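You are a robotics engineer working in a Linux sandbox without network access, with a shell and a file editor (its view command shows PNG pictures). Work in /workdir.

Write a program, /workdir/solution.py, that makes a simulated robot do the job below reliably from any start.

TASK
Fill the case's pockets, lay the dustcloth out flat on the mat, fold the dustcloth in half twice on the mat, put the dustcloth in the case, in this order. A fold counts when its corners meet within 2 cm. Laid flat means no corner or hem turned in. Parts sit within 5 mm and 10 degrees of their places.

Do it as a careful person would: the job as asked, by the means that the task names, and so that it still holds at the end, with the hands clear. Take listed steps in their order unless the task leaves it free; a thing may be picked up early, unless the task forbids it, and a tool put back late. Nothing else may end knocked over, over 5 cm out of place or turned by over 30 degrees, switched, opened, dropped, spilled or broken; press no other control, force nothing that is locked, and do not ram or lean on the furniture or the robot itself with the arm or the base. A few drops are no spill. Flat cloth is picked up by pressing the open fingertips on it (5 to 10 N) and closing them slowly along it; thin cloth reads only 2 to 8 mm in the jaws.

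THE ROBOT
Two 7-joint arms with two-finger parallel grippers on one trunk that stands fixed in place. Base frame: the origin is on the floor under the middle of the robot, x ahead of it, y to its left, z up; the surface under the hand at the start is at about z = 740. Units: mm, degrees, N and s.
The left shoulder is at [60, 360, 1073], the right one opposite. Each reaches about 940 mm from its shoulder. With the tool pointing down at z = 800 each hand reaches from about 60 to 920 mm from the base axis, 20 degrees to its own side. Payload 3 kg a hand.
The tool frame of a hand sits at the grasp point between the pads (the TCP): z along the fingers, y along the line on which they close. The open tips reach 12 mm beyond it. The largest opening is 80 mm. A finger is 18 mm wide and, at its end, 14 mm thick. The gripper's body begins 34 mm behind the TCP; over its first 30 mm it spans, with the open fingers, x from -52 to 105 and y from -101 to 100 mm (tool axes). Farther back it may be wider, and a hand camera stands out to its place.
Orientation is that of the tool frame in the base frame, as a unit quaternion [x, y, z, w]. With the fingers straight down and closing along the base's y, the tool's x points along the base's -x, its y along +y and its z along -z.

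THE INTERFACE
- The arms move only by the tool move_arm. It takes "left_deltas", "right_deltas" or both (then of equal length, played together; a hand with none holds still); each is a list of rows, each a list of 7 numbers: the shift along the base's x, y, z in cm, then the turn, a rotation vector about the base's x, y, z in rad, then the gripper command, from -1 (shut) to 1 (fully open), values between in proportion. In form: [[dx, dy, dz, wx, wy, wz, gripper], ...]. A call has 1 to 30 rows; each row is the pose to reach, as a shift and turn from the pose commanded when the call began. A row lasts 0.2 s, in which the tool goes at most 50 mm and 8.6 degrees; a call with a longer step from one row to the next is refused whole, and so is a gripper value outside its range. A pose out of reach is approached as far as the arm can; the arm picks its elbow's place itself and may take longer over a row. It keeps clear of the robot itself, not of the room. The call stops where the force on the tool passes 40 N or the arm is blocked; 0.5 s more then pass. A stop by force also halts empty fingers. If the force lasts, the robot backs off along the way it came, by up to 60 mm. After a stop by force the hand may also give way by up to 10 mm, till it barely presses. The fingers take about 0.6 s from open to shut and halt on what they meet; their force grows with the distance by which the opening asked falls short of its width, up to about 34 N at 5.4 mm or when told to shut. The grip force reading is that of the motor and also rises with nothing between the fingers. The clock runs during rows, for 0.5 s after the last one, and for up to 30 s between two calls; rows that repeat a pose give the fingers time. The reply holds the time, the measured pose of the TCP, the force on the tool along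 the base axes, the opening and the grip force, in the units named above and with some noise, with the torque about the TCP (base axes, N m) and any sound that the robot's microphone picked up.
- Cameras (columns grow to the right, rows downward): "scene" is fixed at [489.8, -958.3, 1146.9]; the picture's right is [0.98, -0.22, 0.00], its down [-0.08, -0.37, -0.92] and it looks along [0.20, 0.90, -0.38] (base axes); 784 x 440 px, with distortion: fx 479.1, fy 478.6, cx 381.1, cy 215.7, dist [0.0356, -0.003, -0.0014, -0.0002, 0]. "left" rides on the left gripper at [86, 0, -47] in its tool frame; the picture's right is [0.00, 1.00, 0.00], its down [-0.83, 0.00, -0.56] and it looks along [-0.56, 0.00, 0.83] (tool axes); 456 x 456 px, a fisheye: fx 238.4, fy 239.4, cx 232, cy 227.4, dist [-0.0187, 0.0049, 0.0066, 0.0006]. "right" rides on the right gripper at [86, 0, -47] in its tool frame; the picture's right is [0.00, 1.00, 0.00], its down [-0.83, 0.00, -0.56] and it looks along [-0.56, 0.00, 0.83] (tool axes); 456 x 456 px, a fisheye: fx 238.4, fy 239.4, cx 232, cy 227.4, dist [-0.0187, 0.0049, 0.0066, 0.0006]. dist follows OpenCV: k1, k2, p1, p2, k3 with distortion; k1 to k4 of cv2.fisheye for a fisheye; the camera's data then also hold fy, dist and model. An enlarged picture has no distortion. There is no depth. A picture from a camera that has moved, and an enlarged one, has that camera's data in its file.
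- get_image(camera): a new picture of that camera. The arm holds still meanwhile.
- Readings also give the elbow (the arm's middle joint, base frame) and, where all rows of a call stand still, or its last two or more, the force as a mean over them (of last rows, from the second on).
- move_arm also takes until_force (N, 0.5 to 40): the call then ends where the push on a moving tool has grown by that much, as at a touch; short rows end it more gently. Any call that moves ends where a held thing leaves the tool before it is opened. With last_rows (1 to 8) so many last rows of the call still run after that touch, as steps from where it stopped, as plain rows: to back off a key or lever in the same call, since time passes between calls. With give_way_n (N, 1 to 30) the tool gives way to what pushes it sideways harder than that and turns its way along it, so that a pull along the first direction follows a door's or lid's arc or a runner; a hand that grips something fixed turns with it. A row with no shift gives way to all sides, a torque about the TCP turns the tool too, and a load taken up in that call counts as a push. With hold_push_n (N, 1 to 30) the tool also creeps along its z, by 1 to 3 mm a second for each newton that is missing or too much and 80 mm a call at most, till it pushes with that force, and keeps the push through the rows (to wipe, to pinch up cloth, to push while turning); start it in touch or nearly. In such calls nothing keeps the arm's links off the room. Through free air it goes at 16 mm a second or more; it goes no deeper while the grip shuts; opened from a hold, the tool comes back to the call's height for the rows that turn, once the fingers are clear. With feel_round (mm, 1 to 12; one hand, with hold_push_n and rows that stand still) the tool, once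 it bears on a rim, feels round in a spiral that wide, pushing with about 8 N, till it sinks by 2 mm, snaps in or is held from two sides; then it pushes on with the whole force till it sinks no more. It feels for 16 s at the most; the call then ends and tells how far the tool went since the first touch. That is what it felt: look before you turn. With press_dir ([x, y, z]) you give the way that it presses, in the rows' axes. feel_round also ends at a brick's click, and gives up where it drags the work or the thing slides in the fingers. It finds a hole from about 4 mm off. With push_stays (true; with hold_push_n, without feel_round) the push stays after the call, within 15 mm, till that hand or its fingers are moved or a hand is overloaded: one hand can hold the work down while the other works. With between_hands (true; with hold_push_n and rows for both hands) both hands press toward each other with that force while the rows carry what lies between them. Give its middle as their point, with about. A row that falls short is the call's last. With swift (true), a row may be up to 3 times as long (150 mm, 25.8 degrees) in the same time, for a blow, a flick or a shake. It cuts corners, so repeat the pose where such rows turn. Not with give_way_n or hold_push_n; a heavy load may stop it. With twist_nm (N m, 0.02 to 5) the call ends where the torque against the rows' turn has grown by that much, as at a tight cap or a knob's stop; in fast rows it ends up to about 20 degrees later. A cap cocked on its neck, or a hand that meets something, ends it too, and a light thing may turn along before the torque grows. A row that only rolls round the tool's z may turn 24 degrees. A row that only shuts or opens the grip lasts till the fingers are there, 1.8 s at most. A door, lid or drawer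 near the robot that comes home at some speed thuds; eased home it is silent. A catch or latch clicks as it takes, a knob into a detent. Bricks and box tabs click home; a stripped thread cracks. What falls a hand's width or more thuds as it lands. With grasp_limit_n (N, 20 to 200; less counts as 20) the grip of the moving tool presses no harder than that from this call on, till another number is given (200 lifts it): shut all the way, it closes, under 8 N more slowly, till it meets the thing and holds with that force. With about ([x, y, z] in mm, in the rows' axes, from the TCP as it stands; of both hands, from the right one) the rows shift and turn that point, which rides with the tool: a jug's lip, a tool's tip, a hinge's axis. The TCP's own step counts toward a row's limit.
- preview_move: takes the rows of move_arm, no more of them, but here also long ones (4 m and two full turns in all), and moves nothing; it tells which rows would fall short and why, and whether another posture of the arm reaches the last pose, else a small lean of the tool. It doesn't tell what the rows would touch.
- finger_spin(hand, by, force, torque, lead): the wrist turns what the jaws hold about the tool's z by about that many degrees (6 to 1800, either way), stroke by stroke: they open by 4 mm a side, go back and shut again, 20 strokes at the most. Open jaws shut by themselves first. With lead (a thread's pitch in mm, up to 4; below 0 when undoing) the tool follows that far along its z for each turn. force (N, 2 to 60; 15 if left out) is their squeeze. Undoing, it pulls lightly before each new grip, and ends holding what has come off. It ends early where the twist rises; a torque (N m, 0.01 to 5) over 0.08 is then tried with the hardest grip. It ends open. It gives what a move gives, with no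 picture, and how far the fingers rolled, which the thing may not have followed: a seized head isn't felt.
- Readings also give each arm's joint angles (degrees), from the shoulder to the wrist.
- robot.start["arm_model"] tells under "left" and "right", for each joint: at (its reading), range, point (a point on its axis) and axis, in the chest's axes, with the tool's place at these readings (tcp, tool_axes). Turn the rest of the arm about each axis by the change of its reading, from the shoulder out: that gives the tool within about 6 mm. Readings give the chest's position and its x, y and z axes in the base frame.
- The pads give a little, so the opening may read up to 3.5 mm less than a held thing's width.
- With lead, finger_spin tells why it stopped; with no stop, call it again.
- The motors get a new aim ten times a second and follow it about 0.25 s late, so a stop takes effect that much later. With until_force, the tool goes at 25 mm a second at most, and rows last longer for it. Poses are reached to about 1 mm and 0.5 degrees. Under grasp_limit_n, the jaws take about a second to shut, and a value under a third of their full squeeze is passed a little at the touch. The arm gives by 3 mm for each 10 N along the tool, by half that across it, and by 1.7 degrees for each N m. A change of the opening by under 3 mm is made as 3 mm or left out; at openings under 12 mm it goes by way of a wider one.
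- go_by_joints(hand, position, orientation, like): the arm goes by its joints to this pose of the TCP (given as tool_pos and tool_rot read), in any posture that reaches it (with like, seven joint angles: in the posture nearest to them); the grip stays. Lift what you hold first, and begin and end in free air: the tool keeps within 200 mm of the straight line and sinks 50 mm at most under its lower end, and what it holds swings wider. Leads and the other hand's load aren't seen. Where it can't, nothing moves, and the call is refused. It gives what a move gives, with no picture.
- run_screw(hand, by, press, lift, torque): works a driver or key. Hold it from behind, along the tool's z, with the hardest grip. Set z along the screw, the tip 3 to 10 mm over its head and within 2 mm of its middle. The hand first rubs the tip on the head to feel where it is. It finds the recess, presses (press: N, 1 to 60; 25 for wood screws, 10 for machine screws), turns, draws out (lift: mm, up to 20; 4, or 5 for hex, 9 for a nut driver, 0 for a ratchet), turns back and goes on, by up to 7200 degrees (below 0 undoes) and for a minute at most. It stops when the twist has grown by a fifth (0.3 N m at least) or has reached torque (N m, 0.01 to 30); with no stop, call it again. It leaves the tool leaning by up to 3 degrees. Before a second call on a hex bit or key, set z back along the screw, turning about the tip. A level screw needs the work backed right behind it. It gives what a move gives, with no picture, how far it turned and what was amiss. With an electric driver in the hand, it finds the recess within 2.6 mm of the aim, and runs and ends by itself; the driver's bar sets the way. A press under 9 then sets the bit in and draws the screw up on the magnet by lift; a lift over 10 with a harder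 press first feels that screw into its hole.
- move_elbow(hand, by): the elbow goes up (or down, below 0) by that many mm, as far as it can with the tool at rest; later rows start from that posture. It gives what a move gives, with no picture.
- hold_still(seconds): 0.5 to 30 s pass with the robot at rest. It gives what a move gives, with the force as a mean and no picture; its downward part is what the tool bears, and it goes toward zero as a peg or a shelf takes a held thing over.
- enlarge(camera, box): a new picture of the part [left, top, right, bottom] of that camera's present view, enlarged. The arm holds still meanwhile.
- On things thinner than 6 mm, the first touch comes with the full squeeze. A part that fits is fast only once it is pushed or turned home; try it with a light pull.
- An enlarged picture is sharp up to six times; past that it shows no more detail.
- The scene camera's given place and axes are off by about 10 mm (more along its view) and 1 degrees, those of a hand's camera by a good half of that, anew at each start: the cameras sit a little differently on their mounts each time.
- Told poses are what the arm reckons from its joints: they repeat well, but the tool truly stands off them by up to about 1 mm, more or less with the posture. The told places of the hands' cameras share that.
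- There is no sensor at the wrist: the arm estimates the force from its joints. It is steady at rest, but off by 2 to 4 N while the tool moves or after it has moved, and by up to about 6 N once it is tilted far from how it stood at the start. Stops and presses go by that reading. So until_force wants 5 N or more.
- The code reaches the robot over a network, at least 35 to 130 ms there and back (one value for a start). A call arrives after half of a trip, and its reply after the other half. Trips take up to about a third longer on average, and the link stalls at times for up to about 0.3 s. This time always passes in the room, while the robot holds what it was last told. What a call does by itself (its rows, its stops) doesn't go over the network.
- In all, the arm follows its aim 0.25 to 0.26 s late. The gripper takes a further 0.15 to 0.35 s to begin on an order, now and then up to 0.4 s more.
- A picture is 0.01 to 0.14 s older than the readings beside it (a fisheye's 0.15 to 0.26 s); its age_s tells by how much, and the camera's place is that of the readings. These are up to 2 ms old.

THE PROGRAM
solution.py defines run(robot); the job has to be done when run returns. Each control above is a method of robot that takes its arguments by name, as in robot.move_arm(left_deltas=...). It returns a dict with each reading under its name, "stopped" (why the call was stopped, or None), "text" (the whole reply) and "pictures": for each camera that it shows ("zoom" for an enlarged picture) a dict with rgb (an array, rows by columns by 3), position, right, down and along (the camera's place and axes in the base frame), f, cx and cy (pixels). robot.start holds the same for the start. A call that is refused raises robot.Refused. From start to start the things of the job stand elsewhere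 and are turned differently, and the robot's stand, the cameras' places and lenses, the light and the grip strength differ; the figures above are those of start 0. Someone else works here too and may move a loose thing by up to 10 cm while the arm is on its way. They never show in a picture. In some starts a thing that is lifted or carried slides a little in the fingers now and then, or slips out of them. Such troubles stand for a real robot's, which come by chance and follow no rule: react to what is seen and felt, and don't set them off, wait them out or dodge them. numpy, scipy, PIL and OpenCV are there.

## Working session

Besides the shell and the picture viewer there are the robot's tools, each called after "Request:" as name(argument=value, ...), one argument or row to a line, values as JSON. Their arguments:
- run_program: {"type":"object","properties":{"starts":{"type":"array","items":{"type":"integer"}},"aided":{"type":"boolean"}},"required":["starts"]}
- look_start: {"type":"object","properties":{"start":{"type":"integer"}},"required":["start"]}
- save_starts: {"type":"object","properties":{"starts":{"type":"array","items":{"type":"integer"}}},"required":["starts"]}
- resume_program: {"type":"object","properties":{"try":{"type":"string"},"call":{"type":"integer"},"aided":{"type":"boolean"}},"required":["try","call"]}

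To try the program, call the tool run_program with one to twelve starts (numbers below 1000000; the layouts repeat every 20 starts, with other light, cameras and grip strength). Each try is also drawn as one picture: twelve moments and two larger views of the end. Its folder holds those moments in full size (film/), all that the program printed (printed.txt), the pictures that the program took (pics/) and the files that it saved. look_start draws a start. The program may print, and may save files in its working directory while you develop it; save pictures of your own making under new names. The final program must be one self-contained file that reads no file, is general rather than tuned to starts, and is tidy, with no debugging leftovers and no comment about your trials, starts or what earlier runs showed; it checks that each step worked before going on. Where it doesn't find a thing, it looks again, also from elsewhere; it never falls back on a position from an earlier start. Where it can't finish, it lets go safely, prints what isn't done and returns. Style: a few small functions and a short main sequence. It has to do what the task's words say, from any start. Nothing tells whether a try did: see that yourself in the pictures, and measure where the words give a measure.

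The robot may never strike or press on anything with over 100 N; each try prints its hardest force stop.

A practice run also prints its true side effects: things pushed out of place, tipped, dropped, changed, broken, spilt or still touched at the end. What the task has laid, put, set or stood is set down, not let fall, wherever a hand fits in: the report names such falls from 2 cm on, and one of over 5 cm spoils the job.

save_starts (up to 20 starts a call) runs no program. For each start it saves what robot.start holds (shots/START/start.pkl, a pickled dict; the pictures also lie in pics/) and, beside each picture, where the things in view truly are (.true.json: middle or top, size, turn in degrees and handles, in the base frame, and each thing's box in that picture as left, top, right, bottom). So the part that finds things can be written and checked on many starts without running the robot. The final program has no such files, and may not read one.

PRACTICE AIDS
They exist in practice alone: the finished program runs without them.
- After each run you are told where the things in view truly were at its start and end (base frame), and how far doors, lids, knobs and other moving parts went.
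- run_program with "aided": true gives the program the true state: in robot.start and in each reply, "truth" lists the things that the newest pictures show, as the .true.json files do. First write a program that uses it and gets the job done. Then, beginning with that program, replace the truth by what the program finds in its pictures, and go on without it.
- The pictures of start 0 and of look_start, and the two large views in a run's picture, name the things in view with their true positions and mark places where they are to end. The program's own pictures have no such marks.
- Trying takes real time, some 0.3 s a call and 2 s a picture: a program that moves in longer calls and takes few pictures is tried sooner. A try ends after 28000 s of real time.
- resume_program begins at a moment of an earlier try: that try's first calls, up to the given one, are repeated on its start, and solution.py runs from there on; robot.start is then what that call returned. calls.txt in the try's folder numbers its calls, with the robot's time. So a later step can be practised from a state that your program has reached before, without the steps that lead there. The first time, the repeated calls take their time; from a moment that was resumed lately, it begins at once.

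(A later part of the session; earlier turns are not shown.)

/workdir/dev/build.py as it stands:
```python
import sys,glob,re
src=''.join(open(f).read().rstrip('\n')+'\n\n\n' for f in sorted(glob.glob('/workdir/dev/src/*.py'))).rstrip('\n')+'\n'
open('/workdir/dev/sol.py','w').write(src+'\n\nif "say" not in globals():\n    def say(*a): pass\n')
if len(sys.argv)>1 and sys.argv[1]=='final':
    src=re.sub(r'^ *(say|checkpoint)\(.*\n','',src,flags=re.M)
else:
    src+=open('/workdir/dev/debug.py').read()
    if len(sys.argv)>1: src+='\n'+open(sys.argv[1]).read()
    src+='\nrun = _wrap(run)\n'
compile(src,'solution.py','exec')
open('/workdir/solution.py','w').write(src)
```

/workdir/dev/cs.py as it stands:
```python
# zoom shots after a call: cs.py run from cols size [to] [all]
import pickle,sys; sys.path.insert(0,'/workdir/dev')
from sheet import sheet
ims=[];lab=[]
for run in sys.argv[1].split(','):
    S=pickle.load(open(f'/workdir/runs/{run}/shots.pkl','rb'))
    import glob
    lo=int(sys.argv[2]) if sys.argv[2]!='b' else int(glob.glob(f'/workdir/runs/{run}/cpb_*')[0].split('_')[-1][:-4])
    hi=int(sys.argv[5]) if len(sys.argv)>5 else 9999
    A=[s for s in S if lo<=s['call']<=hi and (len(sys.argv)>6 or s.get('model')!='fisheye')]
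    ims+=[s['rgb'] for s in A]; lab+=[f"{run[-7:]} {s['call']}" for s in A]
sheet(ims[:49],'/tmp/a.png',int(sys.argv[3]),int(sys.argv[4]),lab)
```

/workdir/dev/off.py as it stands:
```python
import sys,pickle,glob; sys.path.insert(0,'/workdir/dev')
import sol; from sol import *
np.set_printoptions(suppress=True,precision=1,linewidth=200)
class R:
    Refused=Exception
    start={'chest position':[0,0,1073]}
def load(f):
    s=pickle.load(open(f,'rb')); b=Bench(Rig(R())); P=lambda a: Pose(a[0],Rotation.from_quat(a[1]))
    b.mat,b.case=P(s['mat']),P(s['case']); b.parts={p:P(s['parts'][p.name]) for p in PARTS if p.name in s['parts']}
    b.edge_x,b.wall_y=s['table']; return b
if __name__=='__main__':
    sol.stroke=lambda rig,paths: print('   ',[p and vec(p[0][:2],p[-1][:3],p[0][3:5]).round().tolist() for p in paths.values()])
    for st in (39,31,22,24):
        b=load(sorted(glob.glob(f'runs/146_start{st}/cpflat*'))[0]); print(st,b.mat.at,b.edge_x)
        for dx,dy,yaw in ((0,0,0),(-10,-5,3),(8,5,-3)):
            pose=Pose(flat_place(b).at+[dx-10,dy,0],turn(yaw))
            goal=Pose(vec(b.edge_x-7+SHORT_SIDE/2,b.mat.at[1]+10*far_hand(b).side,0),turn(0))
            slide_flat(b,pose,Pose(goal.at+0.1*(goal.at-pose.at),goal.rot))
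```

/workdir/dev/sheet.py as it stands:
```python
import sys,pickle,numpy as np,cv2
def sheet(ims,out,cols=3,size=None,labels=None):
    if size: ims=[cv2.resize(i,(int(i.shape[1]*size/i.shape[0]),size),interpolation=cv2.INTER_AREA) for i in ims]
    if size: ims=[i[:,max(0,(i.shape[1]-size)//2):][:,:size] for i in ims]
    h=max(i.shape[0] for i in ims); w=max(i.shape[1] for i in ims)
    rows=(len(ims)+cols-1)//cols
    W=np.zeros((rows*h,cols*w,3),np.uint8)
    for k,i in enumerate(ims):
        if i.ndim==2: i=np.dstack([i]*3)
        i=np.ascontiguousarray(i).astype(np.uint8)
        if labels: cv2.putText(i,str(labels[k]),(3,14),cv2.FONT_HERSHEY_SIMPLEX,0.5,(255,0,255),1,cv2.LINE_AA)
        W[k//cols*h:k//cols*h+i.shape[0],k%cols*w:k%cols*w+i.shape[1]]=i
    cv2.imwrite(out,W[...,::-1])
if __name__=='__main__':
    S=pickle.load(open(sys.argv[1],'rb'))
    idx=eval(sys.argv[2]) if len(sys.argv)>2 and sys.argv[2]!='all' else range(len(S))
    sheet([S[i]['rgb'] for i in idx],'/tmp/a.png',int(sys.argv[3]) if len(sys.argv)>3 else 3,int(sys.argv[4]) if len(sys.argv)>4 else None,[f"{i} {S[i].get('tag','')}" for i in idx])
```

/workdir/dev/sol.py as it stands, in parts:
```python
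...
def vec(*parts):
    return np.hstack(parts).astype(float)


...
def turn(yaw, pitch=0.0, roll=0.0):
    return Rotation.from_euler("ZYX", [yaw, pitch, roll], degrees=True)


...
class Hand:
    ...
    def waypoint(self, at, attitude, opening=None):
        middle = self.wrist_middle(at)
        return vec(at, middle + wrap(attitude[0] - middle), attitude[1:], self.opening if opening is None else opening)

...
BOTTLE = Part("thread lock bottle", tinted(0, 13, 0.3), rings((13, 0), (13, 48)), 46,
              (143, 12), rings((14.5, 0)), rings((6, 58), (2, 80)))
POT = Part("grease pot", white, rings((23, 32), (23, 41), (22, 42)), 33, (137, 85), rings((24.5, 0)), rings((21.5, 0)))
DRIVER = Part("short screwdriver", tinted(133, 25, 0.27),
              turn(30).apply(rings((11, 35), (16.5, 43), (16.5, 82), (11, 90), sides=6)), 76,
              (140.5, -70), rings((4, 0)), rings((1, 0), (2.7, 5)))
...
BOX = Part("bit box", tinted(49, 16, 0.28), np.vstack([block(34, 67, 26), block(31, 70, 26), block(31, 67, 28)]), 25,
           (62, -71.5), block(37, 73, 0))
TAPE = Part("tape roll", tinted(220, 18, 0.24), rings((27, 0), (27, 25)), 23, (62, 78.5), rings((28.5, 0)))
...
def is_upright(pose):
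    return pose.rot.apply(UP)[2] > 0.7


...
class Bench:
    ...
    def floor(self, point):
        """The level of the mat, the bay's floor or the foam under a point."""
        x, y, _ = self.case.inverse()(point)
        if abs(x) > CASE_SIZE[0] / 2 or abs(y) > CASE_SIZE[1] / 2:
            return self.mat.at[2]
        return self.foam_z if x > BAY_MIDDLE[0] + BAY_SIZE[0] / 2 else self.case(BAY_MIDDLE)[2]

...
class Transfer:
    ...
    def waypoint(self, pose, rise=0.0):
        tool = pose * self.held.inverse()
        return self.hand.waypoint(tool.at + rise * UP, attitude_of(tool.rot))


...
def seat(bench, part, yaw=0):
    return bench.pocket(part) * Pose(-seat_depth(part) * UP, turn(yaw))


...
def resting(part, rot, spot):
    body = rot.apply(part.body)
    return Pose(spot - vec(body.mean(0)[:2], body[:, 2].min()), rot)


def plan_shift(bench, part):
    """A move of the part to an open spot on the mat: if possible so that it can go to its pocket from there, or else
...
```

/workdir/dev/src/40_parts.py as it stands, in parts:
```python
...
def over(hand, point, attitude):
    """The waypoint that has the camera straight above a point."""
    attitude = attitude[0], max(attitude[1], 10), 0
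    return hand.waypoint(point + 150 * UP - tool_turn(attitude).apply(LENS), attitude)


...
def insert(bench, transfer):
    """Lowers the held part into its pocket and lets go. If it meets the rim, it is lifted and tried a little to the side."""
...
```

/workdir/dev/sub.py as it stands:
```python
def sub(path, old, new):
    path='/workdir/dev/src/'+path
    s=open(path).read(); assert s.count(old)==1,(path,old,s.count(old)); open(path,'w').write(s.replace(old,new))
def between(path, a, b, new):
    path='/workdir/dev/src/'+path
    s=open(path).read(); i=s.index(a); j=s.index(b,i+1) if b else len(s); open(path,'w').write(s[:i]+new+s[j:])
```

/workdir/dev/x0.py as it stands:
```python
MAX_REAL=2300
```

Request:
run_program(
  starts=[58,103,104,105,108,111,113,114,115,116,119,101],
  aided=false,
)

```text
start 58: the program crashed; ended at 162 s after 110 calls; force stops 0; side effects: none; picture: runs/148_start58/film.png
truly, at the start (base frame, mm): grease pot middle [839.0, -198.0, 763.0], turned 47.0 degrees; thread lock bottle middle [723.0, 110.0, 782.0], turned 69.0 degrees; tape roll middle [727.0, -173.0, 754.0], turned 16.0 degrees; wax stick middle [825.0, 12.0, 773.0], turned -13.0 degrees; bit box middle [816.0, -78.0, 756.0], turned 79.0 degrees; short screwdriver middle [671.0, -77.0, 756.0], turned 174.0 degrees; dustcloth middle [758.0, 316.0, 762.0], its own corners [[687.0, 371.0, 741.0], [715.0, 248.0, 741.0], [750.0, 221.0, 741.0], [841.0, 421.0, 760.0]], 21% lying open; mat top [745.0, -50.0, 742.0], turned -90.0 degrees; case top [676.0, -410.0, 744.0], turned -90.0 degrees; blue kit case middle [750.0, -410.0, 763.0], turned -90.0 degrees
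truly, at the end (base frame, mm): grease pot middle [889.0, -326.0, 793.0], turned 13.0 degrees; thread lock bottle middle [895.0, -398.0, 812.0], turned 37.0 degrees; tape roll middle [814.0, -333.0, 784.0], turned -5.0 degrees; wax stick middle [825.0, 12.0, 773.0], turned -13.0 degrees; bit box middle [816.0, -78.0, 756.0], turned 79.0 degrees; short screwdriver middle [671.0, -77.0, 756.0], turned 174.0 degrees; dustcloth middle [758.0, 316.0, 762.0], its own corners [[687.0, 371.0, 741.0], [715.0, 248.0, 741.0], [750.0, 221.0, 741.0], [841.0, 421.0, 760.0]], 21% lying open; mat top [745.0, -50.0, 742.0], turned -90.0 degrees; case top [676.0, -410.0, 744.0], turned -90.0 degrees; leaflet middle [1049.0, 44.0, 873.0], turned -87.0 degrees
Traceback (most recent call last):
  File "solution.py", line 1902, in run
    try: fn(rec)
         ~~^^^^^
  File "solution.py", line 1851, in run
    fill_pockets(bench)
    ~~~~~~~~~~~~^^^^^^^
  File "solution.py", line 1108, in fill_pockets
    move_part(bench, transfer)
    ~~~~~~~~~^^^^^^^^^^^^^^^^^
  File "solution.py", line 1060, in move_part
    locate_pocket(bench, part, (-10, 25))
    ~~~~~~~~~~~~~^^^^^^^^^^^^^^^^^^^^^^^^
  File "solution.py", line 946, in locate_pocket
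    bench.travel(hand, over(hand, expected.at, attitude - vec(0, less_lean, 0)), load, without)
                                               ~~~~~~~~~^~~~~~~~~~~~~~~~~~~~~~
ValueError: operands could not be broadcast together with shapes (2,) (3,)

start 103: the program crashed; ended at 296 s after 180 calls; force stops 0; side effects: none; picture: runs/148_start103/film.png
truly, at the start (base frame, mm): grease pot middle [860.0, -196.0, 763.0], turned -108.0 degrees; thread lock bottle middle [654.0, 113.0, 782.0], turned -171.0 degrees; tape roll middle [772.0, -125.0, 754.0], turned -140.0 degrees; wax stick middle [701.0, -183.0, 773.0], turned -90.0 degrees; bit box middle [622.0, 34.0, 756.0], turned 163.0 degrees; short screwdriver middle [733.0, 13.0, 756.0], turned 178.0 degrees; dustcloth middle [698.0, 352.0, 761.0], its own corners [[609.0, 356.0, 741.0], [687.0, 277.0, 742.0], [727.0, 260.0, 741.0], [761.0, 471.0, 742.0]], 24% lying open; mat top [745.0, -50.0, 742.0], turned -90.0 degrees; case top [676.0, -410.0, 744.0], turned -90.0 degrees
truly, at the end (base frame, mm): grease pot middle [888.0, -326.0, 793.0], turned -129.0 degrees; thread lock bottle middle [894.0, -399.0, 812.0], turned 139.0 degrees; tape roll middle [813.0, -332.0, 784.0], turned -10.0 degrees; wax stick middle [813.0, -404.0, 803.0], turned -105.0 degrees; bit box middle [813.0, -483.0, 786.0], turned 90.0 degrees; short screwdriver middle [660.0, -110.0, 756.0], turned -109.0 degrees; dustcloth middle [698.0, 352.0, 761.0], its own corners [[609.0, 356.0, 741.0], [687.0, 277.0, 742.0], [727.0, 260.0, 741.0], [761.0, 471.0, 742.0]], 24% lying open; mat top [745.0, -50.0, 742.0], turned -90.0 degrees; case top [676.0, -410.0, 744.0], turned -90.0 degrees; leaflet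 middle [1039.0, -195.0, 873.0], turned -89.0 degrees
Traceback (most recent call last):
  File "solution.py", line 1902, in run
    try: fn(rec)
         ~~^^^^^
  File "solution.py", line 1851, in run
    fill_pockets(bench)
    ~~~~~~~~~~~~^^^^^^^
  File "solution.py", line 1108, in fill_pockets
    move_part(bench, transfer)
    ~~~~~~~~~^^^^^^^^^^^^^^^^^
  File "solution.py", line 1060, in move_part
    locate_pocket(bench, part, (-10, 25))
    ~~~~~~~~~~~~~^^^^^^^^^^^^^^^^^^^^^^^^
  File "solution.py", line 946, in locate_pocket
    bench.travel(hand, over(hand, expected.at, attitude - vec(0, less_lean, 0)), load, without)
                                               ~~~~~~~~~^~~~~~~~~~~~~~~~~~~~~~
ValueError: operands could not be broadcast together with shapes (2,) (3,)

start 104: the program crashed; ended at 224 s after 157 calls; force stops 0; side effects: none; picture: runs/148_start104/film.png
truly, at the start (base frame, mm): grease pot middle [625.0, 47.0, 763.0], turned 94.0 degrees; thread lock bottle middle [718.0, 119.0, 782.0], turned 86.0 degrees; tape roll middle [808.0, -160.0, 754.0], turned -58.0 degrees; wax stick middle [802.0, 56.0, 773.0], turned -166.0 degrees; bit box middle [664.0, -173.0, 756.0], turned 96.0 degrees; short screwdriver middle [761.0, -34.0, 756.0], turned -142.0 degrees; dustcloth middle [804.0, 258.0, 764.0], its own corners [[733.0, 298.0, 741.0], [778.0, 188.0, 740.0], [819.0, 167.0, 741.0], [877.0, 369.0, 743.0]], 24% lying open; mat top [745.0, -50.0, 742.0], turned -90.0 degrees; case top [676.0, -410.0, 744.0], turned -90.0 degrees; blue kit case middle [750.0, -410.0, 763.0], turned -90.0 degrees
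truly, at the end (base frame, mm): grease pot middle [889.0, -326.0, 793.0], turned 47.0 degrees; thread lock bottle middle [895.0, -399.0, 812.0], turned 46.0 degrees; tape roll middle [814.0, -332.0, 784.0], turned -68.0 degrees; wax stick middle [654.0, -118.0, 773.0], turned 174.0 degrees; bit box middle [728.0, -327.0, 761.0], turned 9.0 degrees; short screwdriver middle [761.0, -34.0, 756.0], turned -142.0 degrees; dustcloth middle [804.0, 258.0, 764.0], its own corners [[733.0, 298.0, 741.0], [778.0, 188.0, 740.0], [819.0, 167.0, 741.0], [877.0, 369.0, 743.0]], 24% lying open; mat top [745.0, -50.0, 742.0], turned -90.0 degrees; case top [676.0, -410.0, 744.0], turned -90.0 degrees; blue kit case middle [750.0, -410.0, 763.0], turned -90.0 degrees
Traceback (most recent call last):
  File "solution.py", line 1902, in run
    try: fn(rec)
         ~~^^^^^
  File "solution.py", line 1851, in run
    fill_pockets(bench)
    ~~~~~~~~~~~~^^^^^^^
  File "solution.py", line 1108, in fill_pockets
    move_part(bench, transfer)
    ~~~~~~~~~^^^^^^^^^^^^^^^^^
  File "solution.py", line 1060, in move_part
    locate_pocket(bench, part, (-10, 25))
    ~~~~~~~~~~~~~^^^^^^^^^^^^^^^^^^^^^^^^
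  File "solution.py", line 946, in locate_pocket
    bench.travel(hand, over(hand, expected.at, attitude - vec(0, less_lean, 0)), load, without)
                                               ~~~~~~~~~^~~~~~~~~~~~~~~~~~~~~~
ValueError: operands could not be broadcast together with shapes (2,) (3,)

start 105: the program crashed; ended at 250 s after 163 calls; force stops 0; side effects: none; picture: runs/148_start105/film.png
truly, at the start (base frame, mm): grease pot middle [825.0, -181.0, 763.0], turned 37.0 degrees; thread lock bottle middle [814.0, -59.0, 782.0], turned 137.0 degrees; tape roll middle [739.0, -116.0, 754.0], turned -124.0 degrees; wax stick middle [650.0, 56.0, 773.0], turned -39.0 degrees; bit box middle [764.0, 38.0, 756.0], turned 165.0 degrees; short screwdriver middle [652.0, -92.0, 756.0], turned -166.0 degrees; dustcloth middle [678.0, 293.0, 761.0], its own corners [[592.0, 311.0, 741.0], [665.0, 205.0, 741.0], [695.0, 200.0, 741.0], [727.0, 407.0, 763.0]], 22% lying open; mat top [745.0, -50.0, 742.0], turned -90.0 degrees; case top [676.0, -410.0, 744.0], turned -90.0 degrees; blue kit case middle [750.0, -410.0, 763.0], turned -90.0 degrees
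truly, at the end (base frame, mm): grease pot middle [888.0, -326.0, 793.0], turned 12.0 degrees; thread lock bottle middle [895.0, -398.0, 812.0], turned 109.0 degrees; tape roll middle [815.0, -332.0, 784.0], turned 1.0 degrees; wax stick middle [814.0, -405.0, 803.0], turned -84.0 degrees; bit box middle [815.0, -482.0, 786.0], turned 90.0 degrees; short screwdriver middle [652.0, -92.0, 756.0], turned -166.0 degrees; dustcloth middle [678.0, 293.0, 761.0], its own corners [[592.0, 311.0, 741.0], [665.0, 205.0, 741.0], [695.0, 200.0, 741.0], [727.0, 407.0, 763.0]], 22% lying open; mat top [745.0, -50.0, 742.0], turned -90.0 degrees; case top [676.0, -410.0, 744.0], turned -90.0 degrees; leaflet middle [1086.0, -18.0, 873.0], turned -91.0 degrees
Traceback (most recent call last):
  File "solution.py", line 1902, in run
    try: fn(rec)
         ~~^^^^^
  File "solution.py", line 1851, in run
    fill_pockets(bench)
    ~~~~~~~~~~~~^^^^^^^
  File "solution.py", line 1108, in fill_pockets
    move_part(bench, transfer)
    ~~~~~~~~~^^^^^^^^^^^^^^^^^
  File "solution.py", line 1060, in move_part
    locate_pocket(bench, part, (-10, 25))
    ~~~~~~~~~~~~~^^^^^^^^^^^^^^^^^^^^^^^^
  File "solution.py", line 946, in locate_pocket
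    bench.travel(hand, over(hand, expected.at, attitude - vec(0, less_lean, 0)), load, without)
                                               ~~~~~~~~~^~~~~~~~~~~~~~~~~~~~~~
ValueError: operands could not be broadcast together with shapes (2,) (3,)

start 108: the program crashed; ended at 254 s after 167 calls; force stops 0; side effects: none; picture: runs/148_start108/film.png
truly, at the start (base frame, mm): grease pot middle [755.0, -19.0, 763.0], turned 164.0 degrees; thread lock bottle middle [830.0, -31.0, 782.0], turned 99.0 degrees; tape roll middle [712.0, -195.0, 754.0], turned 88.0 degrees; wax stick middle [779.0, -115.0, 773.0], turned 21.0 degrees; bit box middle [622.0, 22.0, 756.0], turned -13.0 degrees; short screwdriver middle [652.0, -73.0, 756.0], turned -172.0 degrees; dustcloth middle [673.0, 304.0, 761.0], its own corners [[578.0, 304.0, 741.0], [647.0, 222.0, 741.0], [697.0, 208.0, 741.0], [759.0, 404.0, 741.0]], 24% lying open; mat top [745.0, -50.0, 742.0], turned -90.0 degrees; case top [676.0, -410.0, 744.0], turned -90.0 degrees
truly, at the end (base frame, mm): grease pot middle [889.0, -326.0, 793.0], turned 150.0 degrees; thread lock bottle middle [895.0, -398.0, 812.0], turned 72.0 degrees; tape roll middle [814.0, -332.0, 784.0], turned 58.0 degrees; wax stick middle [814.0, -404.0, 803.0], turned -14.0 degrees; bit box middle [813.0, -482.0, 786.0], turned -90.0 degrees; short screwdriver middle [652.0, -73.0, 756.0], turned -172.0 degrees; dustcloth middle [673.0, 304.0, 761.0], its own corners [[578.0, 304.0, 741.0], [647.0, 222.0, 741.0], [697.0, 208.0, 741.0], [759.0, 404.0, 741.0]], 24% lying open; mat top [745.0, -50.0, 742.0], turned -90.0 degrees; case top [676.0, -410.0, 744.0], turned -90.0 degrees; leaflet middle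 [1073.0, -39.0, 873.0], turned -84.0 degrees
Traceback (most recent call last):
  File "solution.py", line 1902, in run
    try: fn(rec)
         ~~^^^^^
  File "solution.py", line 1851, in run
    fill_pockets(bench)
    ~~~~~~~~~~~~^^^^^^^
  File "solution.py", line 1108, in fill_pockets
    move_part(bench, transfer)
    ~~~~~~~~~^^^^^^^^^^^^^^^^^
  File "solution.py", line 1060, in move_part
    locate_pocket(bench, part, (-10, 25))
    ~~~~~~~~~~~~~^^^^^^^^^^^^^^^^^^^^^^^^
  File "solution.py", line 946, in locate_pocket
    bench.travel(hand, over(hand, expected.at, attitude - vec(0, less_lean, 0)), load, without)
                                               ~~~~~~~~~^~~~~~~~~~~~~~~~~~~~~~
ValueError: operands could not be broadcast together with shapes (2,) (3,)

start 111: the program crashed; ended at 312 s after 189 calls; force stops 0; side effects: none; picture: runs/148_start111/film.png
truly, at the start (base frame, mm): grease pot middle [776.0, 33.0, 763.0], turned 27.0 degrees; thread lock bottle middle [861.0, 14.0, 782.0], turned -142.0 degrees; tape roll middle [741.0, 109.0, 754.0], turned -172.0 degrees; wax stick middle [812.0, 191.0, 773.0], turned 12.0 degrees; bit box middle [784.0, -101.0, 756.0], turned 19.0 degrees; short screwdriver middle [687.0, 9.0, 756.0], turned -172.0 degrees; dustcloth middle [796.0, 403.0, 764.0], its own corners [[728.0, 447.0, 741.0], [775.0, 338.0, 742.0], [814.0, 303.0, 741.0], [883.0, 503.0, 743.0]], 24% lying open; mat top [745.0, 50.0, 742.0], turned -90.0 degrees; case top [676.0, -310.0, 744.0], turned -90.0 degrees; blue kit case middle [750.0, -310.0, 763.0], turned -90.0 degrees
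truly, at the end (base frame, mm): grease pot middle [889.0, -225.0, 793.0], turned -18.0 degrees; thread lock bottle middle [894.0, -298.0, 812.0], turned -170.0 degrees; tape roll middle [813.0, -232.0, 784.0], turned 168.0 degrees; wax stick middle [814.0, -304.0, 803.0], turned -81.0 degrees; bit box middle [814.0, -383.0, 786.0], turned -90.0 degrees; short screwdriver middle [663.0, -12.0, 756.0], turned -110.0 degrees; dustcloth middle [796.0, 403.0, 764.0], its own corners [[728.0, 447.0, 741.0], [775.0, 338.0, 742.0], [814.0, 303.0, 741.0], [883.0, 503.0, 743.0]], 24% lying open; mat top [745.0, 50.0, 742.0], turned -90.0 degrees; case top [676.0, -310.0, 744.0], turned -90.0 degrees; leaflet middle [1063.0, -38.0, 873.0], turned -84.0 degrees
Traceback (most recent call last):
  File "solution.py", line 1902, in run
    try: fn(rec)
         ~~^^^^^
  File "solution.py", line 1851, in run
    fill_pockets(bench)
    ~~~~~~~~~~~~^^^^^^^
  File "solution.py", line 1108, in fill_pockets
    move_part(bench, transfer)
    ~~~~~~~~~^^^^^^^^^^^^^^^^^
  File "solution.py", line 1060, in move_part
    locate_pocket(bench, part, (-10, 25))
    ~~~~~~~~~~~~~^^^^^^^^^^^^^^^^^^^^^^^^
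  File "solution.py", line 946, in locate_pocket
    bench.travel(hand, over(hand, expected.at, attitude - vec(0, less_lean, 0)), load, without)
                                               ~~~~~~~~~^~~~~~~~~~~~~~~~~~~~~~
ValueError: operands could not be broadcast together with shapes (2,) (3,)

start 113: the program crashed; ended at 158 s after 111 calls; force stops 0; side effects: none; picture: runs/148_start113/film.png
truly, at the start (base frame, mm): grease pot middle [825.0, -168.0, 763.0], turned 49.0 degrees; thread lock bottle middle [839.0, -82.0, 782.0], turned 87.0 degrees; tape roll middle [693.0, 4.0, 754.0], turned -10.0 degrees; wax stick middle [766.0, 7.0, 773.0], turned -156.0 degrees; bit box middle [781.0, 79.0, 756.0], turned -27.0 degrees; short screwdriver middle [731.0, -144.0, 756.0], turned -144.0 degrees; dustcloth middle [715.0, 290.0, 762.0], its own corners [[643.0, 332.0, 741.0], [690.0, 220.0, 742.0], [734.0, 194.0, 741.0], [816.0, 373.0, 742.0]], 23% lying open; mat top [745.0, -50.0, 742.0], turned -90.0 degrees; case top [676.0, -410.0, 744.0], turned -90.0 degrees; blue kit case middle [750.0, -410.0, 763.0], turned -90.0 degrees
truly, at the end (base frame, mm): grease pot middle [888.0, -327.0, 793.0], turned 23.0 degrees; thread lock bottle middle [894.0, -399.0, 812.0], turned 72.0 degrees; tape roll middle [813.0, -334.0, 784.0], turned -44.0 degrees; wax stick middle [766.0, 7.0, 773.0], turned -156.0 degrees; bit box middle [781.0, 79.0, 756.0], turned -27.0 degrees; short screwdriver middle [731.0, -144.0, 756.0], turned -144.0 degrees; dustcloth middle [715.0, 290.0, 762.0], its own corners [[643.0, 332.0, 741.0], [690.0, 220.0, 742.0], [734.0, 194.0, 741.0], [816.0, 373.0, 742.0]], 23% lying open; mat top [745.0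, -50.0, 742.0], turned -90.0 degrees; case top [676.0, -410.0, 744.0], turned -90.0 degrees; leaflet middle [1073.0, -9.0, 873.0], turned -90.0 degrees
Traceback (most recent call last):
  File "solution.py", line 1902, in run
    try: fn(rec)
         ~~^^^^^
  File "solution.py", line 1851, in run
    fill_pockets(bench)
    ~~~~~~~~~~~~^^^^^^^
  File "solution.py", line 1108, in fill_pockets
    move_part(bench, transfer)
    ~~~~~~~~~^^^^^^^^^^^^^^^^^
  File "solution.py", line 1060, in move_part
    locate_pocket(bench, part, (-10, 25))
    ~~~~~~~~~~~~~^^^^^^^^^^^^^^^^^^^^^^^^
  File "solution.py", line 946, in locate_pocket
    bench.travel(hand, over(hand, expected.at, attitude - vec(0, less_lean, 0)), load, without)
                                               ~~~~~~~~~^~~~~~~~~~~~~~~~~~~~~~
ValueError: operands could not be broadcast together with shapes (2,) (3,)

start 114: the program crashed; ended at 211 s after 153 calls; force stops 0; side effects: none; picture: runs/148_start114/film.png
truly, at the start (base frame, mm): grease pot middle [832.0, -146.0, 763.0], turned -79.0 degrees; thread lock bottle middle [784.0, -69.0, 782.0], turned -90.0 degrees; tape roll middle [662.0, -171.0, 754.0], turned -167.0 degrees; wax stick middle [758.0, -171.0, 773.0], turned 11.0 degrees; bit box middle [721.0, -24.0, 756.0], turned 109.0 degrees; short screwdriver middle [629.0, -74.0, 756.0], turned -166.0 degrees; dustcloth middle [715.0, 302.0, 762.0], its own corners [[632.0, 352.0, 741.0], [668.0, 225.0, 741.0], [698.0, 205.0, 741.0], [822.0, 391.0, 742.0]], 24% lying open; mat top [745.0, -50.0, 742.0], turned -90.0 degrees; case top [676.0, -410.0, 744.0], turned -90.0 degrees; blue kit case middle [750.0, -410.0, 763.0], turned -90.0 degrees
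truly, at the end (base frame, mm): grease pot middle [887.0, -326.0, 793.0], turned -95.0 degrees; thread lock bottle middle [895.0, -399.0, 812.0], turned -131.0 degrees; tape roll middle [813.0, -334.0, 784.0], turned -177.0 degrees; wax stick middle [813.0, -406.0, 803.0], turned -15.0 degrees; bit box middle [814.0, -483.0, 786.0], turned 90.0 degrees; short screwdriver middle [629.0, -74.0, 756.0], turned -166.0 degrees; dustcloth middle [715.0, 302.0, 762.0], its own corners [[632.0, 352.0, 741.0], [668.0, 225.0, 741.0], [698.0, 205.0, 741.0], [822.0, 391.0, 742.0]], 24% lying open; mat top [745.0, -50.0, 742.0], turned -90.0 degrees; case top [676.0, -410.0, 744.0], turned -90.0 degrees; leaflet middle [1070.0, -135.0, 873.0], turned -85.0 degrees
Traceback (most recent call last):
  File "solution.py", line 1902, in run
    try: fn(rec)
         ~~^^^^^
  File "solution.py", line 1851, in run
    fill_pockets(bench)
    ~~~~~~~~~~~~^^^^^^^
  File "solution.py", line 1108, in fill_pockets
    move_part(bench, transfer)
    ~~~~~~~~~^^^^^^^^^^^^^^^^^
  File "solution.py", line 1060, in move_part
    locate_pocket(bench, part, (-10, 25))
    ~~~~~~~~~~~~~^^^^^^^^^^^^^^^^^^^^^^^^
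  File "solution.py", line 946, in locate_pocket
    bench.travel(hand, over(hand, expected.at, attitude - vec(0, less_lean, 0)), load, without)
                                               ~~~~~~~~~^~~~~~~~~~~~~~~~~~~~~~
ValueError: operands could not be broadcast together with shapes (2,) (3,)

start 115: the program crashed; ended at 231 s after 157 calls; force stops 0; side effects: none; picture: runs/148_start115/film.png
truly, at the start (base frame, mm): grease pot middle [805.0, -217.0, 763.0], turned 1.0 degrees; thread lock bottle middle [782.0, 105.0, 782.0], turned -62.0 degrees; tape roll middle [646.0, 27.0, 754.0], turned 18.0 degrees; wax stick middle [826.0, -140.0, 773.0], turned 38.0 degrees; bit box middle [752.0, -107.0, 756.0], turned 41.0 degrees; short screwdriver middle [621.0, -176.0, 756.0], turned -168.0 degrees; dustcloth middle [793.0, 323.0, 762.0], its own corners [[723.0, 376.0, 741.0], [762.0, 249.0, 741.0], [811.0, 223.0, 741.0], [847.0, 443.0, 741.0]], 22% lying open; mat top [745.0, -50.0, 742.0], turned -90.0 degrees; case top [676.0, -410.0, 744.0], turned -90.0 degrees; blue kit case middle [750.0, -410.0, 763.0], turned -90.0 degrees
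truly, at the end (base frame, mm): grease pot middle [889.0, -325.0, 793.0], turned -49.0 degrees; thread lock bottle middle [895.0, -397.0, 812.0], turned -90.0 degrees; tape roll middle [813.0, -332.0, 784.0], turned -42.0 degrees; wax stick middle [814.0, -404.0, 803.0], turned 3.0 degrees; bit box middle [815.0, -483.0, 786.0], turned 90.0 degrees; short screwdriver middle [621.0, -176.0, 756.0], turned -168.0 degrees; dustcloth middle [793.0, 323.0, 762.0], its own corners [[723.0, 376.0, 741.0], [762.0, 249.0, 741.0], [811.0, 223.0, 741.0], [847.0, 443.0, 741.0]], 22% lying open; mat top [745.0, -50.0, 742.0], turned -90.0 degrees; case top [676.0, -410.0, 744.0], turned -90.0 degrees
Traceback (most recent call last):
  File "solution.py", line 1902, in run
    try: fn(rec)
         ~~^^^^^
  File "solution.py", line 1851, in run
    fill_pockets(bench)
    ~~~~~~~~~~~~^^^^^^^
  File "solution.py", line 1108, in fill_pockets
    move_part(bench, transfer)
    ~~~~~~~~~^^^^^^^^^^^^^^^^^
  File "solution.py", line 1060, in move_part
    locate_pocket(bench, part, (-10, 25))
    ~~~~~~~~~~~~~^^^^^^^^^^^^^^^^^^^^^^^^
  File "solution.py", line 946, in locate_pocket
    bench.travel(hand, over(hand, expected.at, attitude - vec(0, less_lean, 0)), load, without)
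                                               ~~~~~~~~~^~~~~~~~~~~~~~~~~~~~~~
ValueError: operands could not be broadcast together with shapes (2,) (3,)

start 116: the program crashed; ended at 261 s after 171 calls; force stops 0; side effects: none; picture: runs/148_start116/film.png
truly, at the start (base frame, mm): grease pot middle [765.0, -193.0, 763.0], turned -176.0 degrees; thread lock bottle middle [660.0, 95.0, 782.0], turned -53.0 degrees; tape roll middle [634.0, -174.0, 754.0], turned -78.0 degrees; wax stick middle [595.0, 92.0, 773.0], turned 14.0 degrees; bit box middle [732.0, -63.0, 756.0], turned -48.0 degrees; short screwdriver middle [627.0, -57.0, 756.0], turned -172.0 degrees; dustcloth middle [814.0, 305.0, 762.0], its own corners [[759.0, 355.0, 741.0], [772.0, 250.0, 742.0], [803.0, 206.0, 741.0], [918.0, 368.0, 743.0]], 23% lying open; mat top [745.0, -50.0, 742.0], turned -90.0 degrees; case top [676.0, -410.0, 744.0], turned -90.0 degrees; blue kit case middle [750.0, -410.0, 763.0], turned -90.0 degrees
truly, at the end (base frame, mm): grease pot middle [888.0, -327.0, 793.0], turned 155.0 degrees; thread lock bottle middle [895.0, -400.0, 812.0], turned 176.0 degrees; tape roll middle [813.0, -333.0, 784.0], turned -113.0 degrees; wax stick middle [815.0, -405.0, 803.0], turned -36.0 degrees; bit box middle [815.0, -482.0, 786.0], turned -89.0 degrees; short screwdriver middle [627.0, -57.0, 756.0], turned -172.0 degrees; dustcloth middle [814.0, 305.0, 762.0], its own corners [[759.0, 355.0, 741.0], [772.0, 250.0, 742.0], [803.0, 206.0, 741.0], [918.0, 368.0, 743.0]], 23% lying open; mat top [745.0, -50.0, 742.0], turned -90.0 degrees; case top [676.0, -410.0, 744.0], turned -90.0 degrees; leaflet middle [1063.0, -4.0, 873.0], turned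 -93.0 degrees
Traceback (most recent call last):
  File "solution.py", line 1902, in run
    try: fn(rec)
         ~~^^^^^
  File "solution.py", line 1851, in run
    fill_pockets(bench)
    ~~~~~~~~~~~~^^^^^^^
  File "solution.py", line 1108, in fill_pockets
    move_part(bench, transfer)
    ~~~~~~~~~^^^^^^^^^^^^^^^^^
  File "solution.py", line 1060, in move_part
    locate_pocket(bench, part, (-10, 25))
    ~~~~~~~~~~~~~^^^^^^^^^^^^^^^^^^^^^^^^
  File "solution.py", line 946, in locate_pocket
    bench.travel(hand, over(hand, expected.at, attitude - vec(0, less_lean, 0)), load, without)
                                               ~~~~~~~~~^~~~~~~~~~~~~~~~~~~~~~
ValueError: operands could not be broadcast together with shapes (2,) (3,)

start 119: the program crashed; ended at 252 s after 166 calls; force stops 0; side effects: none; picture: runs/148_start119/film.png
truly, at the start (base frame, mm): grease pot middle [697.0, -166.0, 763.0], turned 133.0 degrees; thread lock bottle middle [789.0, -208.0, 782.0], turned -163.0 degrees; tape roll middle [721.0, -29.0, 754.0], turned -164.0 degrees; wax stick middle [872.0, -144.0, 773.0], turned 144.0 degrees; bit box middle [636.0, 165.0, 756.0], turned 24.0 degrees; short screwdriver middle [635.0, -70.0, 756.0], turned -166.0 degrees; dustcloth middle [755.0, 326.0, 760.0], its own corners [[674.0, 355.0, 741.0], [741.0, 252.0, 742.0], [778.0, 234.0, 741.0], [826.0, 441.0, 742.0]], 24% lying open; mat top [745.0, -50.0, 742.0], turned -90.0 degrees; case top [676.0, -410.0, 744.0], turned -90.0 degrees; blue kit case middle [750.0, -410.0, 763.0], turned -90.0 degrees
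truly, at the end (base frame, mm): grease pot middle [888.0, -326.0, 793.0], turned 108.0 degrees; thread lock bottle middle [895.0, -397.0, 812.0], turned -167.0 degrees; tape roll middle [814.0, -334.0, 791.0], turned -32.0 degrees; wax stick middle [813.0, -403.0, 803.0], turned 109.0 degrees; bit box middle [813.0, -481.0, 786.0], turned -89.0 degrees; short screwdriver middle [635.0, -70.0, 756.0], turned -166.0 degrees; dustcloth middle [755.0, 326.0, 760.0], its own corners [[674.0, 355.0, 741.0], [741.0, 252.0, 742.0], [778.0, 234.0, 741.0], [826.0, 441.0, 742.0]], 24% lying open; mat top [745.0, -50.0, 742.0], turned -90.0 degrees; case top [676.0, -410.0, 744.0], turned -90.0 degrees; leaflet middle [1064.0, -103.0, 873.0], turned -85.0 degrees
Traceback (most recent call last):
  File "solution.py", line 1902, in run
    try: fn(rec)
         ~~^^^^^
  File "solution.py", line 1851, in run
    fill_pockets(bench)
    ~~~~~~~~~~~~^^^^^^^
  File "solution.py", line 1108, in fill_pockets
    move_part(bench, transfer)
    ~~~~~~~~~^^^^^^^^^^^^^^^^^
  File "solution.py", line 1060, in move_part
    locate_pocket(bench, part, (-10, 25))
    ~~~~~~~~~~~~~^^^^^^^^^^^^^^^^^^^^^^^^
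  File "solution.py", line 946, in locate_pocket
    bench.travel(hand, over(hand, expected.at, attitude - vec(0, less_lean, 0)), load, without)
                                               ~~~~~~~~~^~~~~~~~~~~~~~~~~~~~~~
ValueError: operands could not be broadcast together with shapes (2,) (3,)

start 101: the program crashed; ended at 218 s after 154 calls; force stops 0; side effects: none; picture: runs/148_start101/film.png
truly, at the start (base frame, mm): grease pot middle [800.0, -145.0, 763.0], turned 154.0 degrees; thread lock bottle middle [725.0, -9.0, 782.0], turned 126.0 degrees; tape roll middle [704.0, 90.0, 754.0], turned -142.0 degrees; wax stick middle [707.0, -184.0, 773.0], turned 174.0 degrees; bit box middle [843.0, -47.0, 756.0], turned 106.0 degrees; short screwdriver middle [674.0, -93.0, 756.0], turned -121.0 degrees; dustcloth middle [698.0, 334.0, 760.0], its own corners [[600.0, 328.0, 741.0], [695.0, 259.0, 741.0], [737.0, 260.0, 741.0], [759.0, 448.0, 741.0]], 27% lying open; mat top [745.0, -50.0, 742.0], turned -90.0 degrees; case top [676.0, -410.0, 744.0], turned -90.0 degrees; blue kit case middle [750.0, -410.0, 763.0], turned -90.0 degrees
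truly, at the end (base frame, mm): grease pot middle [888.0, -325.0, 793.0], turned 119.0 degrees; thread lock bottle middle [895.0, -398.0, 812.0], turned 94.0 degrees; tape roll middle [814.0, -331.0, 784.0], turned 178.0 degrees; wax stick middle [813.0, -404.0, 803.0], turned 150.0 degrees; bit box middle [814.0, -482.0, 786.0], turned 92.0 degrees; short screwdriver middle [674.0, -93.0, 756.0], turned -121.0 degrees; dustcloth middle [698.0, 334.0, 760.0], its own corners [[600.0, 328.0, 741.0], [695.0, 259.0, 741.0], [737.0, 260.0, 741.0], [759.0, 448.0, 741.0]], 27% lying open; mat top [745.0, -50.0, 742.0], turned -90.0 degrees; case top [676.0, -410.0, 744.0], turned -90.0 degrees; leaflet middle [1093.0, -50.0, 873.0], turned -86.0 degrees
Traceback (most recent call last):
  File "solution.py", line 1902, in run
    try: fn(rec)
         ~~^^^^^
  File "solution.py", line 1851, in run
    fill_pockets(bench)
    ~~~~~~~~~~~~^^^^^^^
  File "solution.py", line 1108, in fill_pockets
    move_part(bench, transfer)
    ~~~~~~~~~^^^^^^^^^^^^^^^^^
  File "solution.py", line 1060, in move_part
    locate_pocket(bench, part, (-10, 25))
    ~~~~~~~~~~~~~^^^^^^^^^^^^^^^^^^^^^^^^
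  File "solution.py", line 946, in locate_pocket
    bench.travel(hand, over(hand, expected.at, attitude - vec(0, less_lean, 0)), load, without)
                                               ~~~~~~~~~^~~~~~~~~~~~~~~~~~~~~~
ValueError: operands could not be broadcast together with shapes (2,) (3,)
```

```bash
cd /workdir && python3 - <<'EOF'
import sys; sys.path.insert(0,'/workdir/dev')
from sub import *
sub('40_parts.py','over(hand, expected.at, attitude - vec(0, less_lean, 0))','over(hand, expected.at, (attitude[0], attitude[1] - less_lean))')
EOF
python3 dev/build.py dev/x0.py; grep -n "tape" runs/148_start119/log.txt | tail -12 | cut -c1-220; echo; grep -n "box\|mishap\|nudge" runs/148_start104/log.txt | tail -22 | cut -c1-200; grep -h "mishap\|nudge" runs/148_*/log.txt | cut -c1-140; python3 dev/cs.py 148_start119 125 4 380 166 all
```

```text
24:[71 t96.8] find tape roll 15 0.6 [721.3 -28.5 742. ] 140.2 True
37:[95 t133.1] find tape roll 18 0.6 [721.2 -28.6 742. ] -140.3 True
50:[120 t172.5] find tape roll 18 0.6 [721.5 -28.6 742. ] 170.0 True
60:[141 t204.6] find tape roll 18 0.6 [721.1 -29.  742. ] 170.0 True
62:[141 t204.6] plan tape roll True right [721.1 -29.  765.    5.    0.   -0.   33. ] [ 813.8 -332.1  795.  -224.8   -0.    -0.    33. ]
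63:[144 t209.1] find tape roll 6 0.9 [722.1 -30.  742. ] 170.3 True
64:[144 t209.1] take tape roll [722.1 -30.  742. ] None [722.1 -30.  765.    5.3  -0.   -0.   33. ]
66:[152 t226.5] pocket tape roll 3 0.0 [ 815.1 -332.2  786. ] 5.0 expected [ 813.8 -332.1  786. ]
67:[156 t232.9] insert tape roll depth 3.7 [0. 0. 0.] [0.8 0.  5.9] [ 2.2 -0.9  1.3] [ 814.8 -331.9  799.5 -225.1    0.1   -0.     0. ]
68:[158 t235.3] insert tape roll depth 4.1 [-1.2 -1.2  0. ] [-1.4 -0.3  5.5] [ 0.6  1.5 -0.3] [ 814.8 -331.9  799.5 -225.1    0.1   -0.     0. ]
69:[163 t247.5] find tape roll 3 0.6 [ 812.8 -334.4  772. ] -129.8 True
70:[163 t247.5] seated? tape roll [-2.3 -2.2  0. ] None

6:[47 t55.2] find bit box 6 0.5 [ 664.1 -171.4  742. ] -172.8 True
20:[71 t91.7] find bit box 6 0.6 [ 664.  -171.4  742. ] -173.6 True
32:[92 t124.2] find bit box 5 0.6 [ 664.  -170.9  742. ] -173.5 True
36:[92 t124.2] plan bit box True right [ 664.  -170.9  767.     6.5   20.    -0.    57.8] [ 814.1 -481.1  797.    -0.    20.    -0.    57.8]
37:[95 t129.1] find bit box 3 0.1 [ 664.2 -171.5  742. ] -174.2 True
38:[95 t129.1] take bit box [ 664.2 -171.5  742. ] None [ 664.2 -171.5  767.     5.8   20.    -0.    57.8]
41:[100 t139.0] mishap stopped in row 10 (right hand): the held thing left the tool; the commanded pose is now the measured one
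43:[105 t146.8] find bit box 6 3.7 [ 727.7 -343.8  761. ] -71.6 False
47:[108 t150.7] find bit box 4 6.5 [763.5 304.  742. ] 114.0 True
48:[111 t155.4] find bit box 11 1.6 [ 730.4 -338.1  761. ] -71.6 False
57:[132 t187.7] find bit box 4 3.9 [ 728.  -343.9  761. ] -71.6 False
60:[135 t191.3] find bit box 4 8.2 [ 728.  -351.5  761. ] -71.6 False
61:[138 t196.1] find bit box 15 1.7 [ 730.8 -338.2  761. ] -31.0 False
66:[151 t216.3] find bit box 5 4.0 [ 727.8 -343.2  761. ] -71.6 False
69:[154 t219.9] find bit box 4 8.5 [ 728.3 -350.4  761. ] -135.0 False
70:[157 t224.4] find bit box 12 1.6 [ 730.5 -338.   761. ] -71.6 False
[96 t144.4] mishap the bit box is not where it seemed
[100 t139.0] mishap stopped in row 10 (right hand): the held thing left the tool; the commanded pose is now the measured one
[99 t142.1] mishap the bit box is not in the hand
```

View /tmp/a.png

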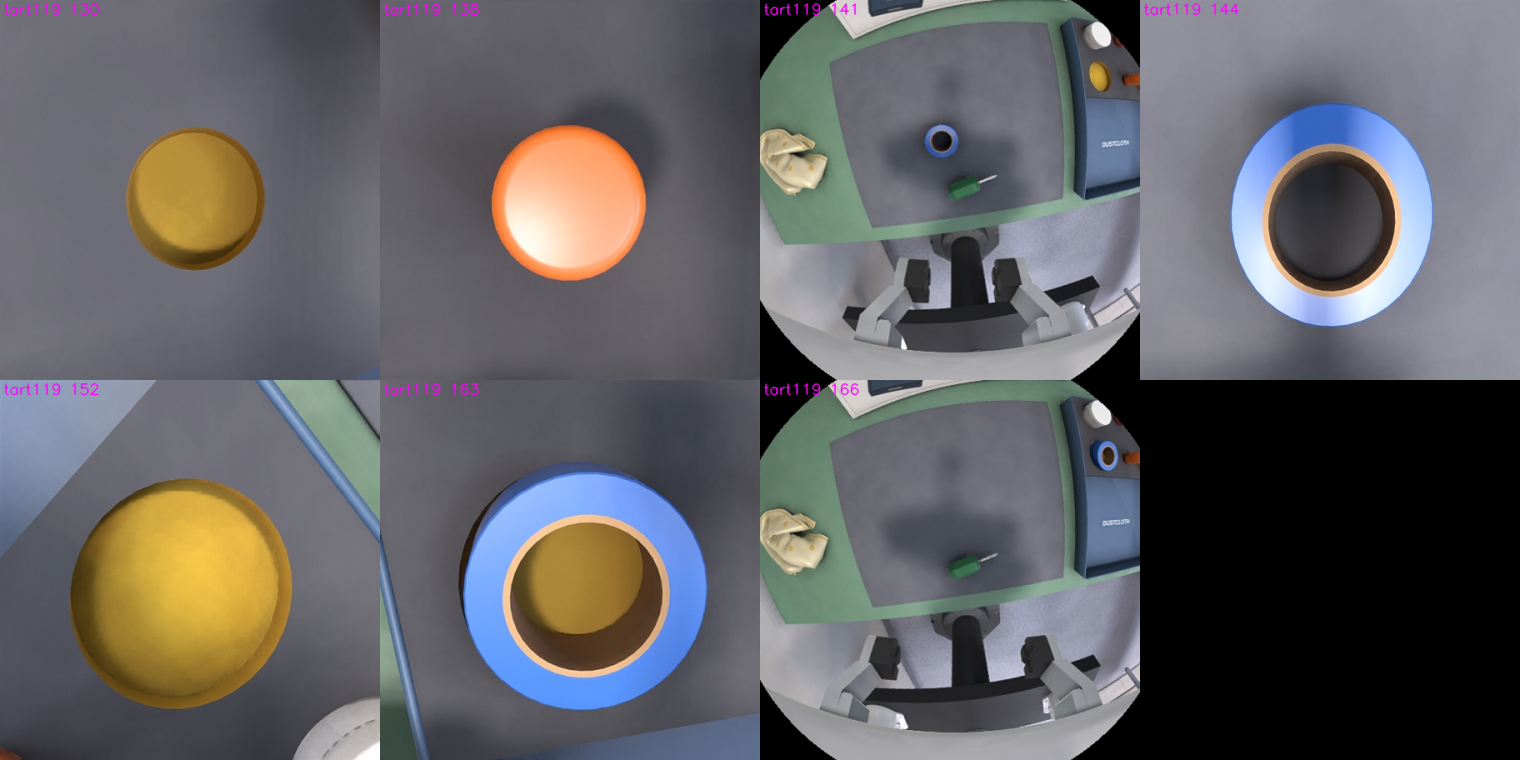

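```bash
cd /workdir && python3 - <<'EOF'
import re,glob,collections,numpy as np
ins=collections.defaultdict(list); seat=collections.defaultdict(list)
for f in glob.glob('runs/14[678]_*/log.txt')+glob.glob('runs/123_*/log.txt'):
    for l in open(f):
        m=re.search(r'insert (.*) depth (\S+) \[(.*?)\] \[(.*?)\]',l)
        if m: ins[m[1]].append((float(m[4].split()[2]),float(m[2]),f[5:-8].replace('_start',':')))
        m=re.search(r'seated\? (.*?) \[(.*?)\] (.*)',l)
        if m: seat[m[1]].append((round(float(np.hypot(*map(float,m[2].split()[:2]))),1),f[5:-8].replace('_start',':')))
for k,v in ins.items(): print(k,len(v),sorted(v)[::-1][:9])
for k,v in seat.items(): print(k,len(v),sorted(v)[::-1][:6])
EOF
cd dev; cat > bayb.py <<'EOF'
from off import *
b=load(sorted(glob.glob('/workdir/runs/148_start104/cpa*'))[0])
b.parts={p:seat(b,p) for p in (POT,BOTTLE,TAPE,DRIVER)}
for spot in ((728,-327),(700,-365),(676,-410),(760,-226),(750,-100),(850,0),(620,50)):
    out=[]
    for yaw in (-81,-45,0,45):
        pose=resting(BOX,turn(yaw,-90),vec(spot,b.floor(vec(spot,0)))); b.parts[BOX]=pose
        t=plan_shift(b,BOX); out.append(t and (t.hand.name[0],int(t.waypoint(pose)[3]),int(t.waypoint(pose)[4]),int(t.waypoint(t.target)[4]),bool(is_upright(t.target))))
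    print(spot,out)
EOF
timeout 200 python3 bayb.py
```

```text
thread lock bottle 36 [(5.0, 9.0, '146:22'), (3.5, 10.5, '147:40'), (2.3, 11.7, '147:55'), (2.1, 11.9, '148:111'), (1.3, 12.7, '148:103'), (1.3, 12.7, '147:50'), (1.1, 12.9, '147:47'), (0.9, 13.1, '148:116'), (0.9, 13.1, '146:32')]
grease pot 36 [(2.7, 11.3, '146:24'), (1.4, 12.6, '147:55'), (1.0, 13.0, '146:32'), (0.8, 13.2, '148:114'), (0.7, 13.3, '148:105'), (0.7, 13.3, '147:47'), (0.5, 13.5, '148:116'), (0.5, 13.5, '147:50'), (0.5, 13.5, '146:26')]
bit box 44 [(8.8, 0.6, '147:48'), (8.8, 0.6, '147:48'), (8.7, 0.7, '147:48'), (8.7, 0.7, '147:48'), (8.6, 0.8, '147:48'), (8.5, 1.4, '146:31'), (6.6, 2.4, '146:22'), (5.7, 3.3, '146:22'), (5.6, 3.4, '146:22')]
wax stick 32 [(0.9, 13.1, '148:116'), (0.8, 13.2, '146:32'), (0.6, 13.4, '148:105'), (0.6, 13.4, '147:55'), (0.5, 13.5, '146:24'), (0.4, 13.6, '148:108'), (0.4, 13.6, '148:103'), (0.3, 13.7, '148:101'), (0.3, 13.7, '147:48')]
tape roll 41 [(8.2, 1.2, '148:105'), (7.9, 1.5, '148:105'), (7.8, 1.6, '148:105'), (7.6, 1.8, '148:105'), (5.9, 3.7, '148:119'), (5.5, 4.1, '148:119'), (4.3, 2.7, '147:48'), (0.9, 6.3, '148:58'), (0.6, 7.2, '147:57')]
short screwdriver 27 [(36.3, -1.3, '146:32'), (36.3, -1.3, '146:32'), (36.1, -1.1, '146:32'), (1.5, 33.5, '146:24'), (1.1, 33.9, '147:46'), (1.0, 34.0, '146:39'), (0.8, 34.2, '146:31'), (0.6, 34.4, '147:55'), (0.6, 34.4, '146:32')]
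thread lock bottle 48 [(1.5, '146:32'), (1.5, '123:11'), (1.4, '148:113'), (1.3, '147:47'), (1.3, '146:24'), (1.2, '146:39')]
grease pot 48 [(1.9, '147:50'), (1.7, '148:116'), (1.6, '123:7'), (1.5, '146:39'), (1.3, '148:114'), (1.3, '147:51')]
bit box 53 [(10.6, '123:13'), (10.6, '123:13'), (7.3, '123:13'), (7.2, '123:13'), (7.2, '123:13'), (7.0, '123:13')]
wax stick 43 [(1.9, '146:24'), (1.8, '147:50'), (1.7, '147:46'), (1.6, '148:114'), (1.5, '148:101'), (1.5, '147:51')]
tape roll 57 [(7.0, '123:13'), (7.0, '123:13'), (7.0, '123:13'), (6.8, '123:13'), (6.8, '123:13'), (6.7, '123:13')]
short screwdriver 35 [(2.1, '147:46'), (1.6, '146:24'), (1.5, '146:39'), (1.5, '123:1'), (1.4, '147:51'), (1.4, '147:50')]
(728, -327) [None, None, None, None]
(700, -365) [None, ('r', -44, 19, 20, False), ('r', -180, -19, 48, True), ('r', -135, -19, 48, True)]
(676, -410) [('r', -261, -20, 48, True), ('r', -225, -20, 47, True), ('r', 0, 19, 20, False), ('r', -135, -19, 48, True)]
(760, -226) [('r', -81, 35, -32, True), ('r', -44, 35, -32, True), None, ('r', -135, 20, 20, False)]
(750, -100) [('r', -81, 35, -32, True), ('r', -45, 35, -32, True), ('r', 0, 34, -32, True), ('r', -135, -19, 48, True)]
(850, 0) [None, None, ('r', 0, 34, -32, True), None]
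(620, 50) [('r', -80, 35, -32, True), ('r', -45, 35, -32, True), ('r', 0, 34, -32, True), ('r', 44, 34, -32, True)]
```

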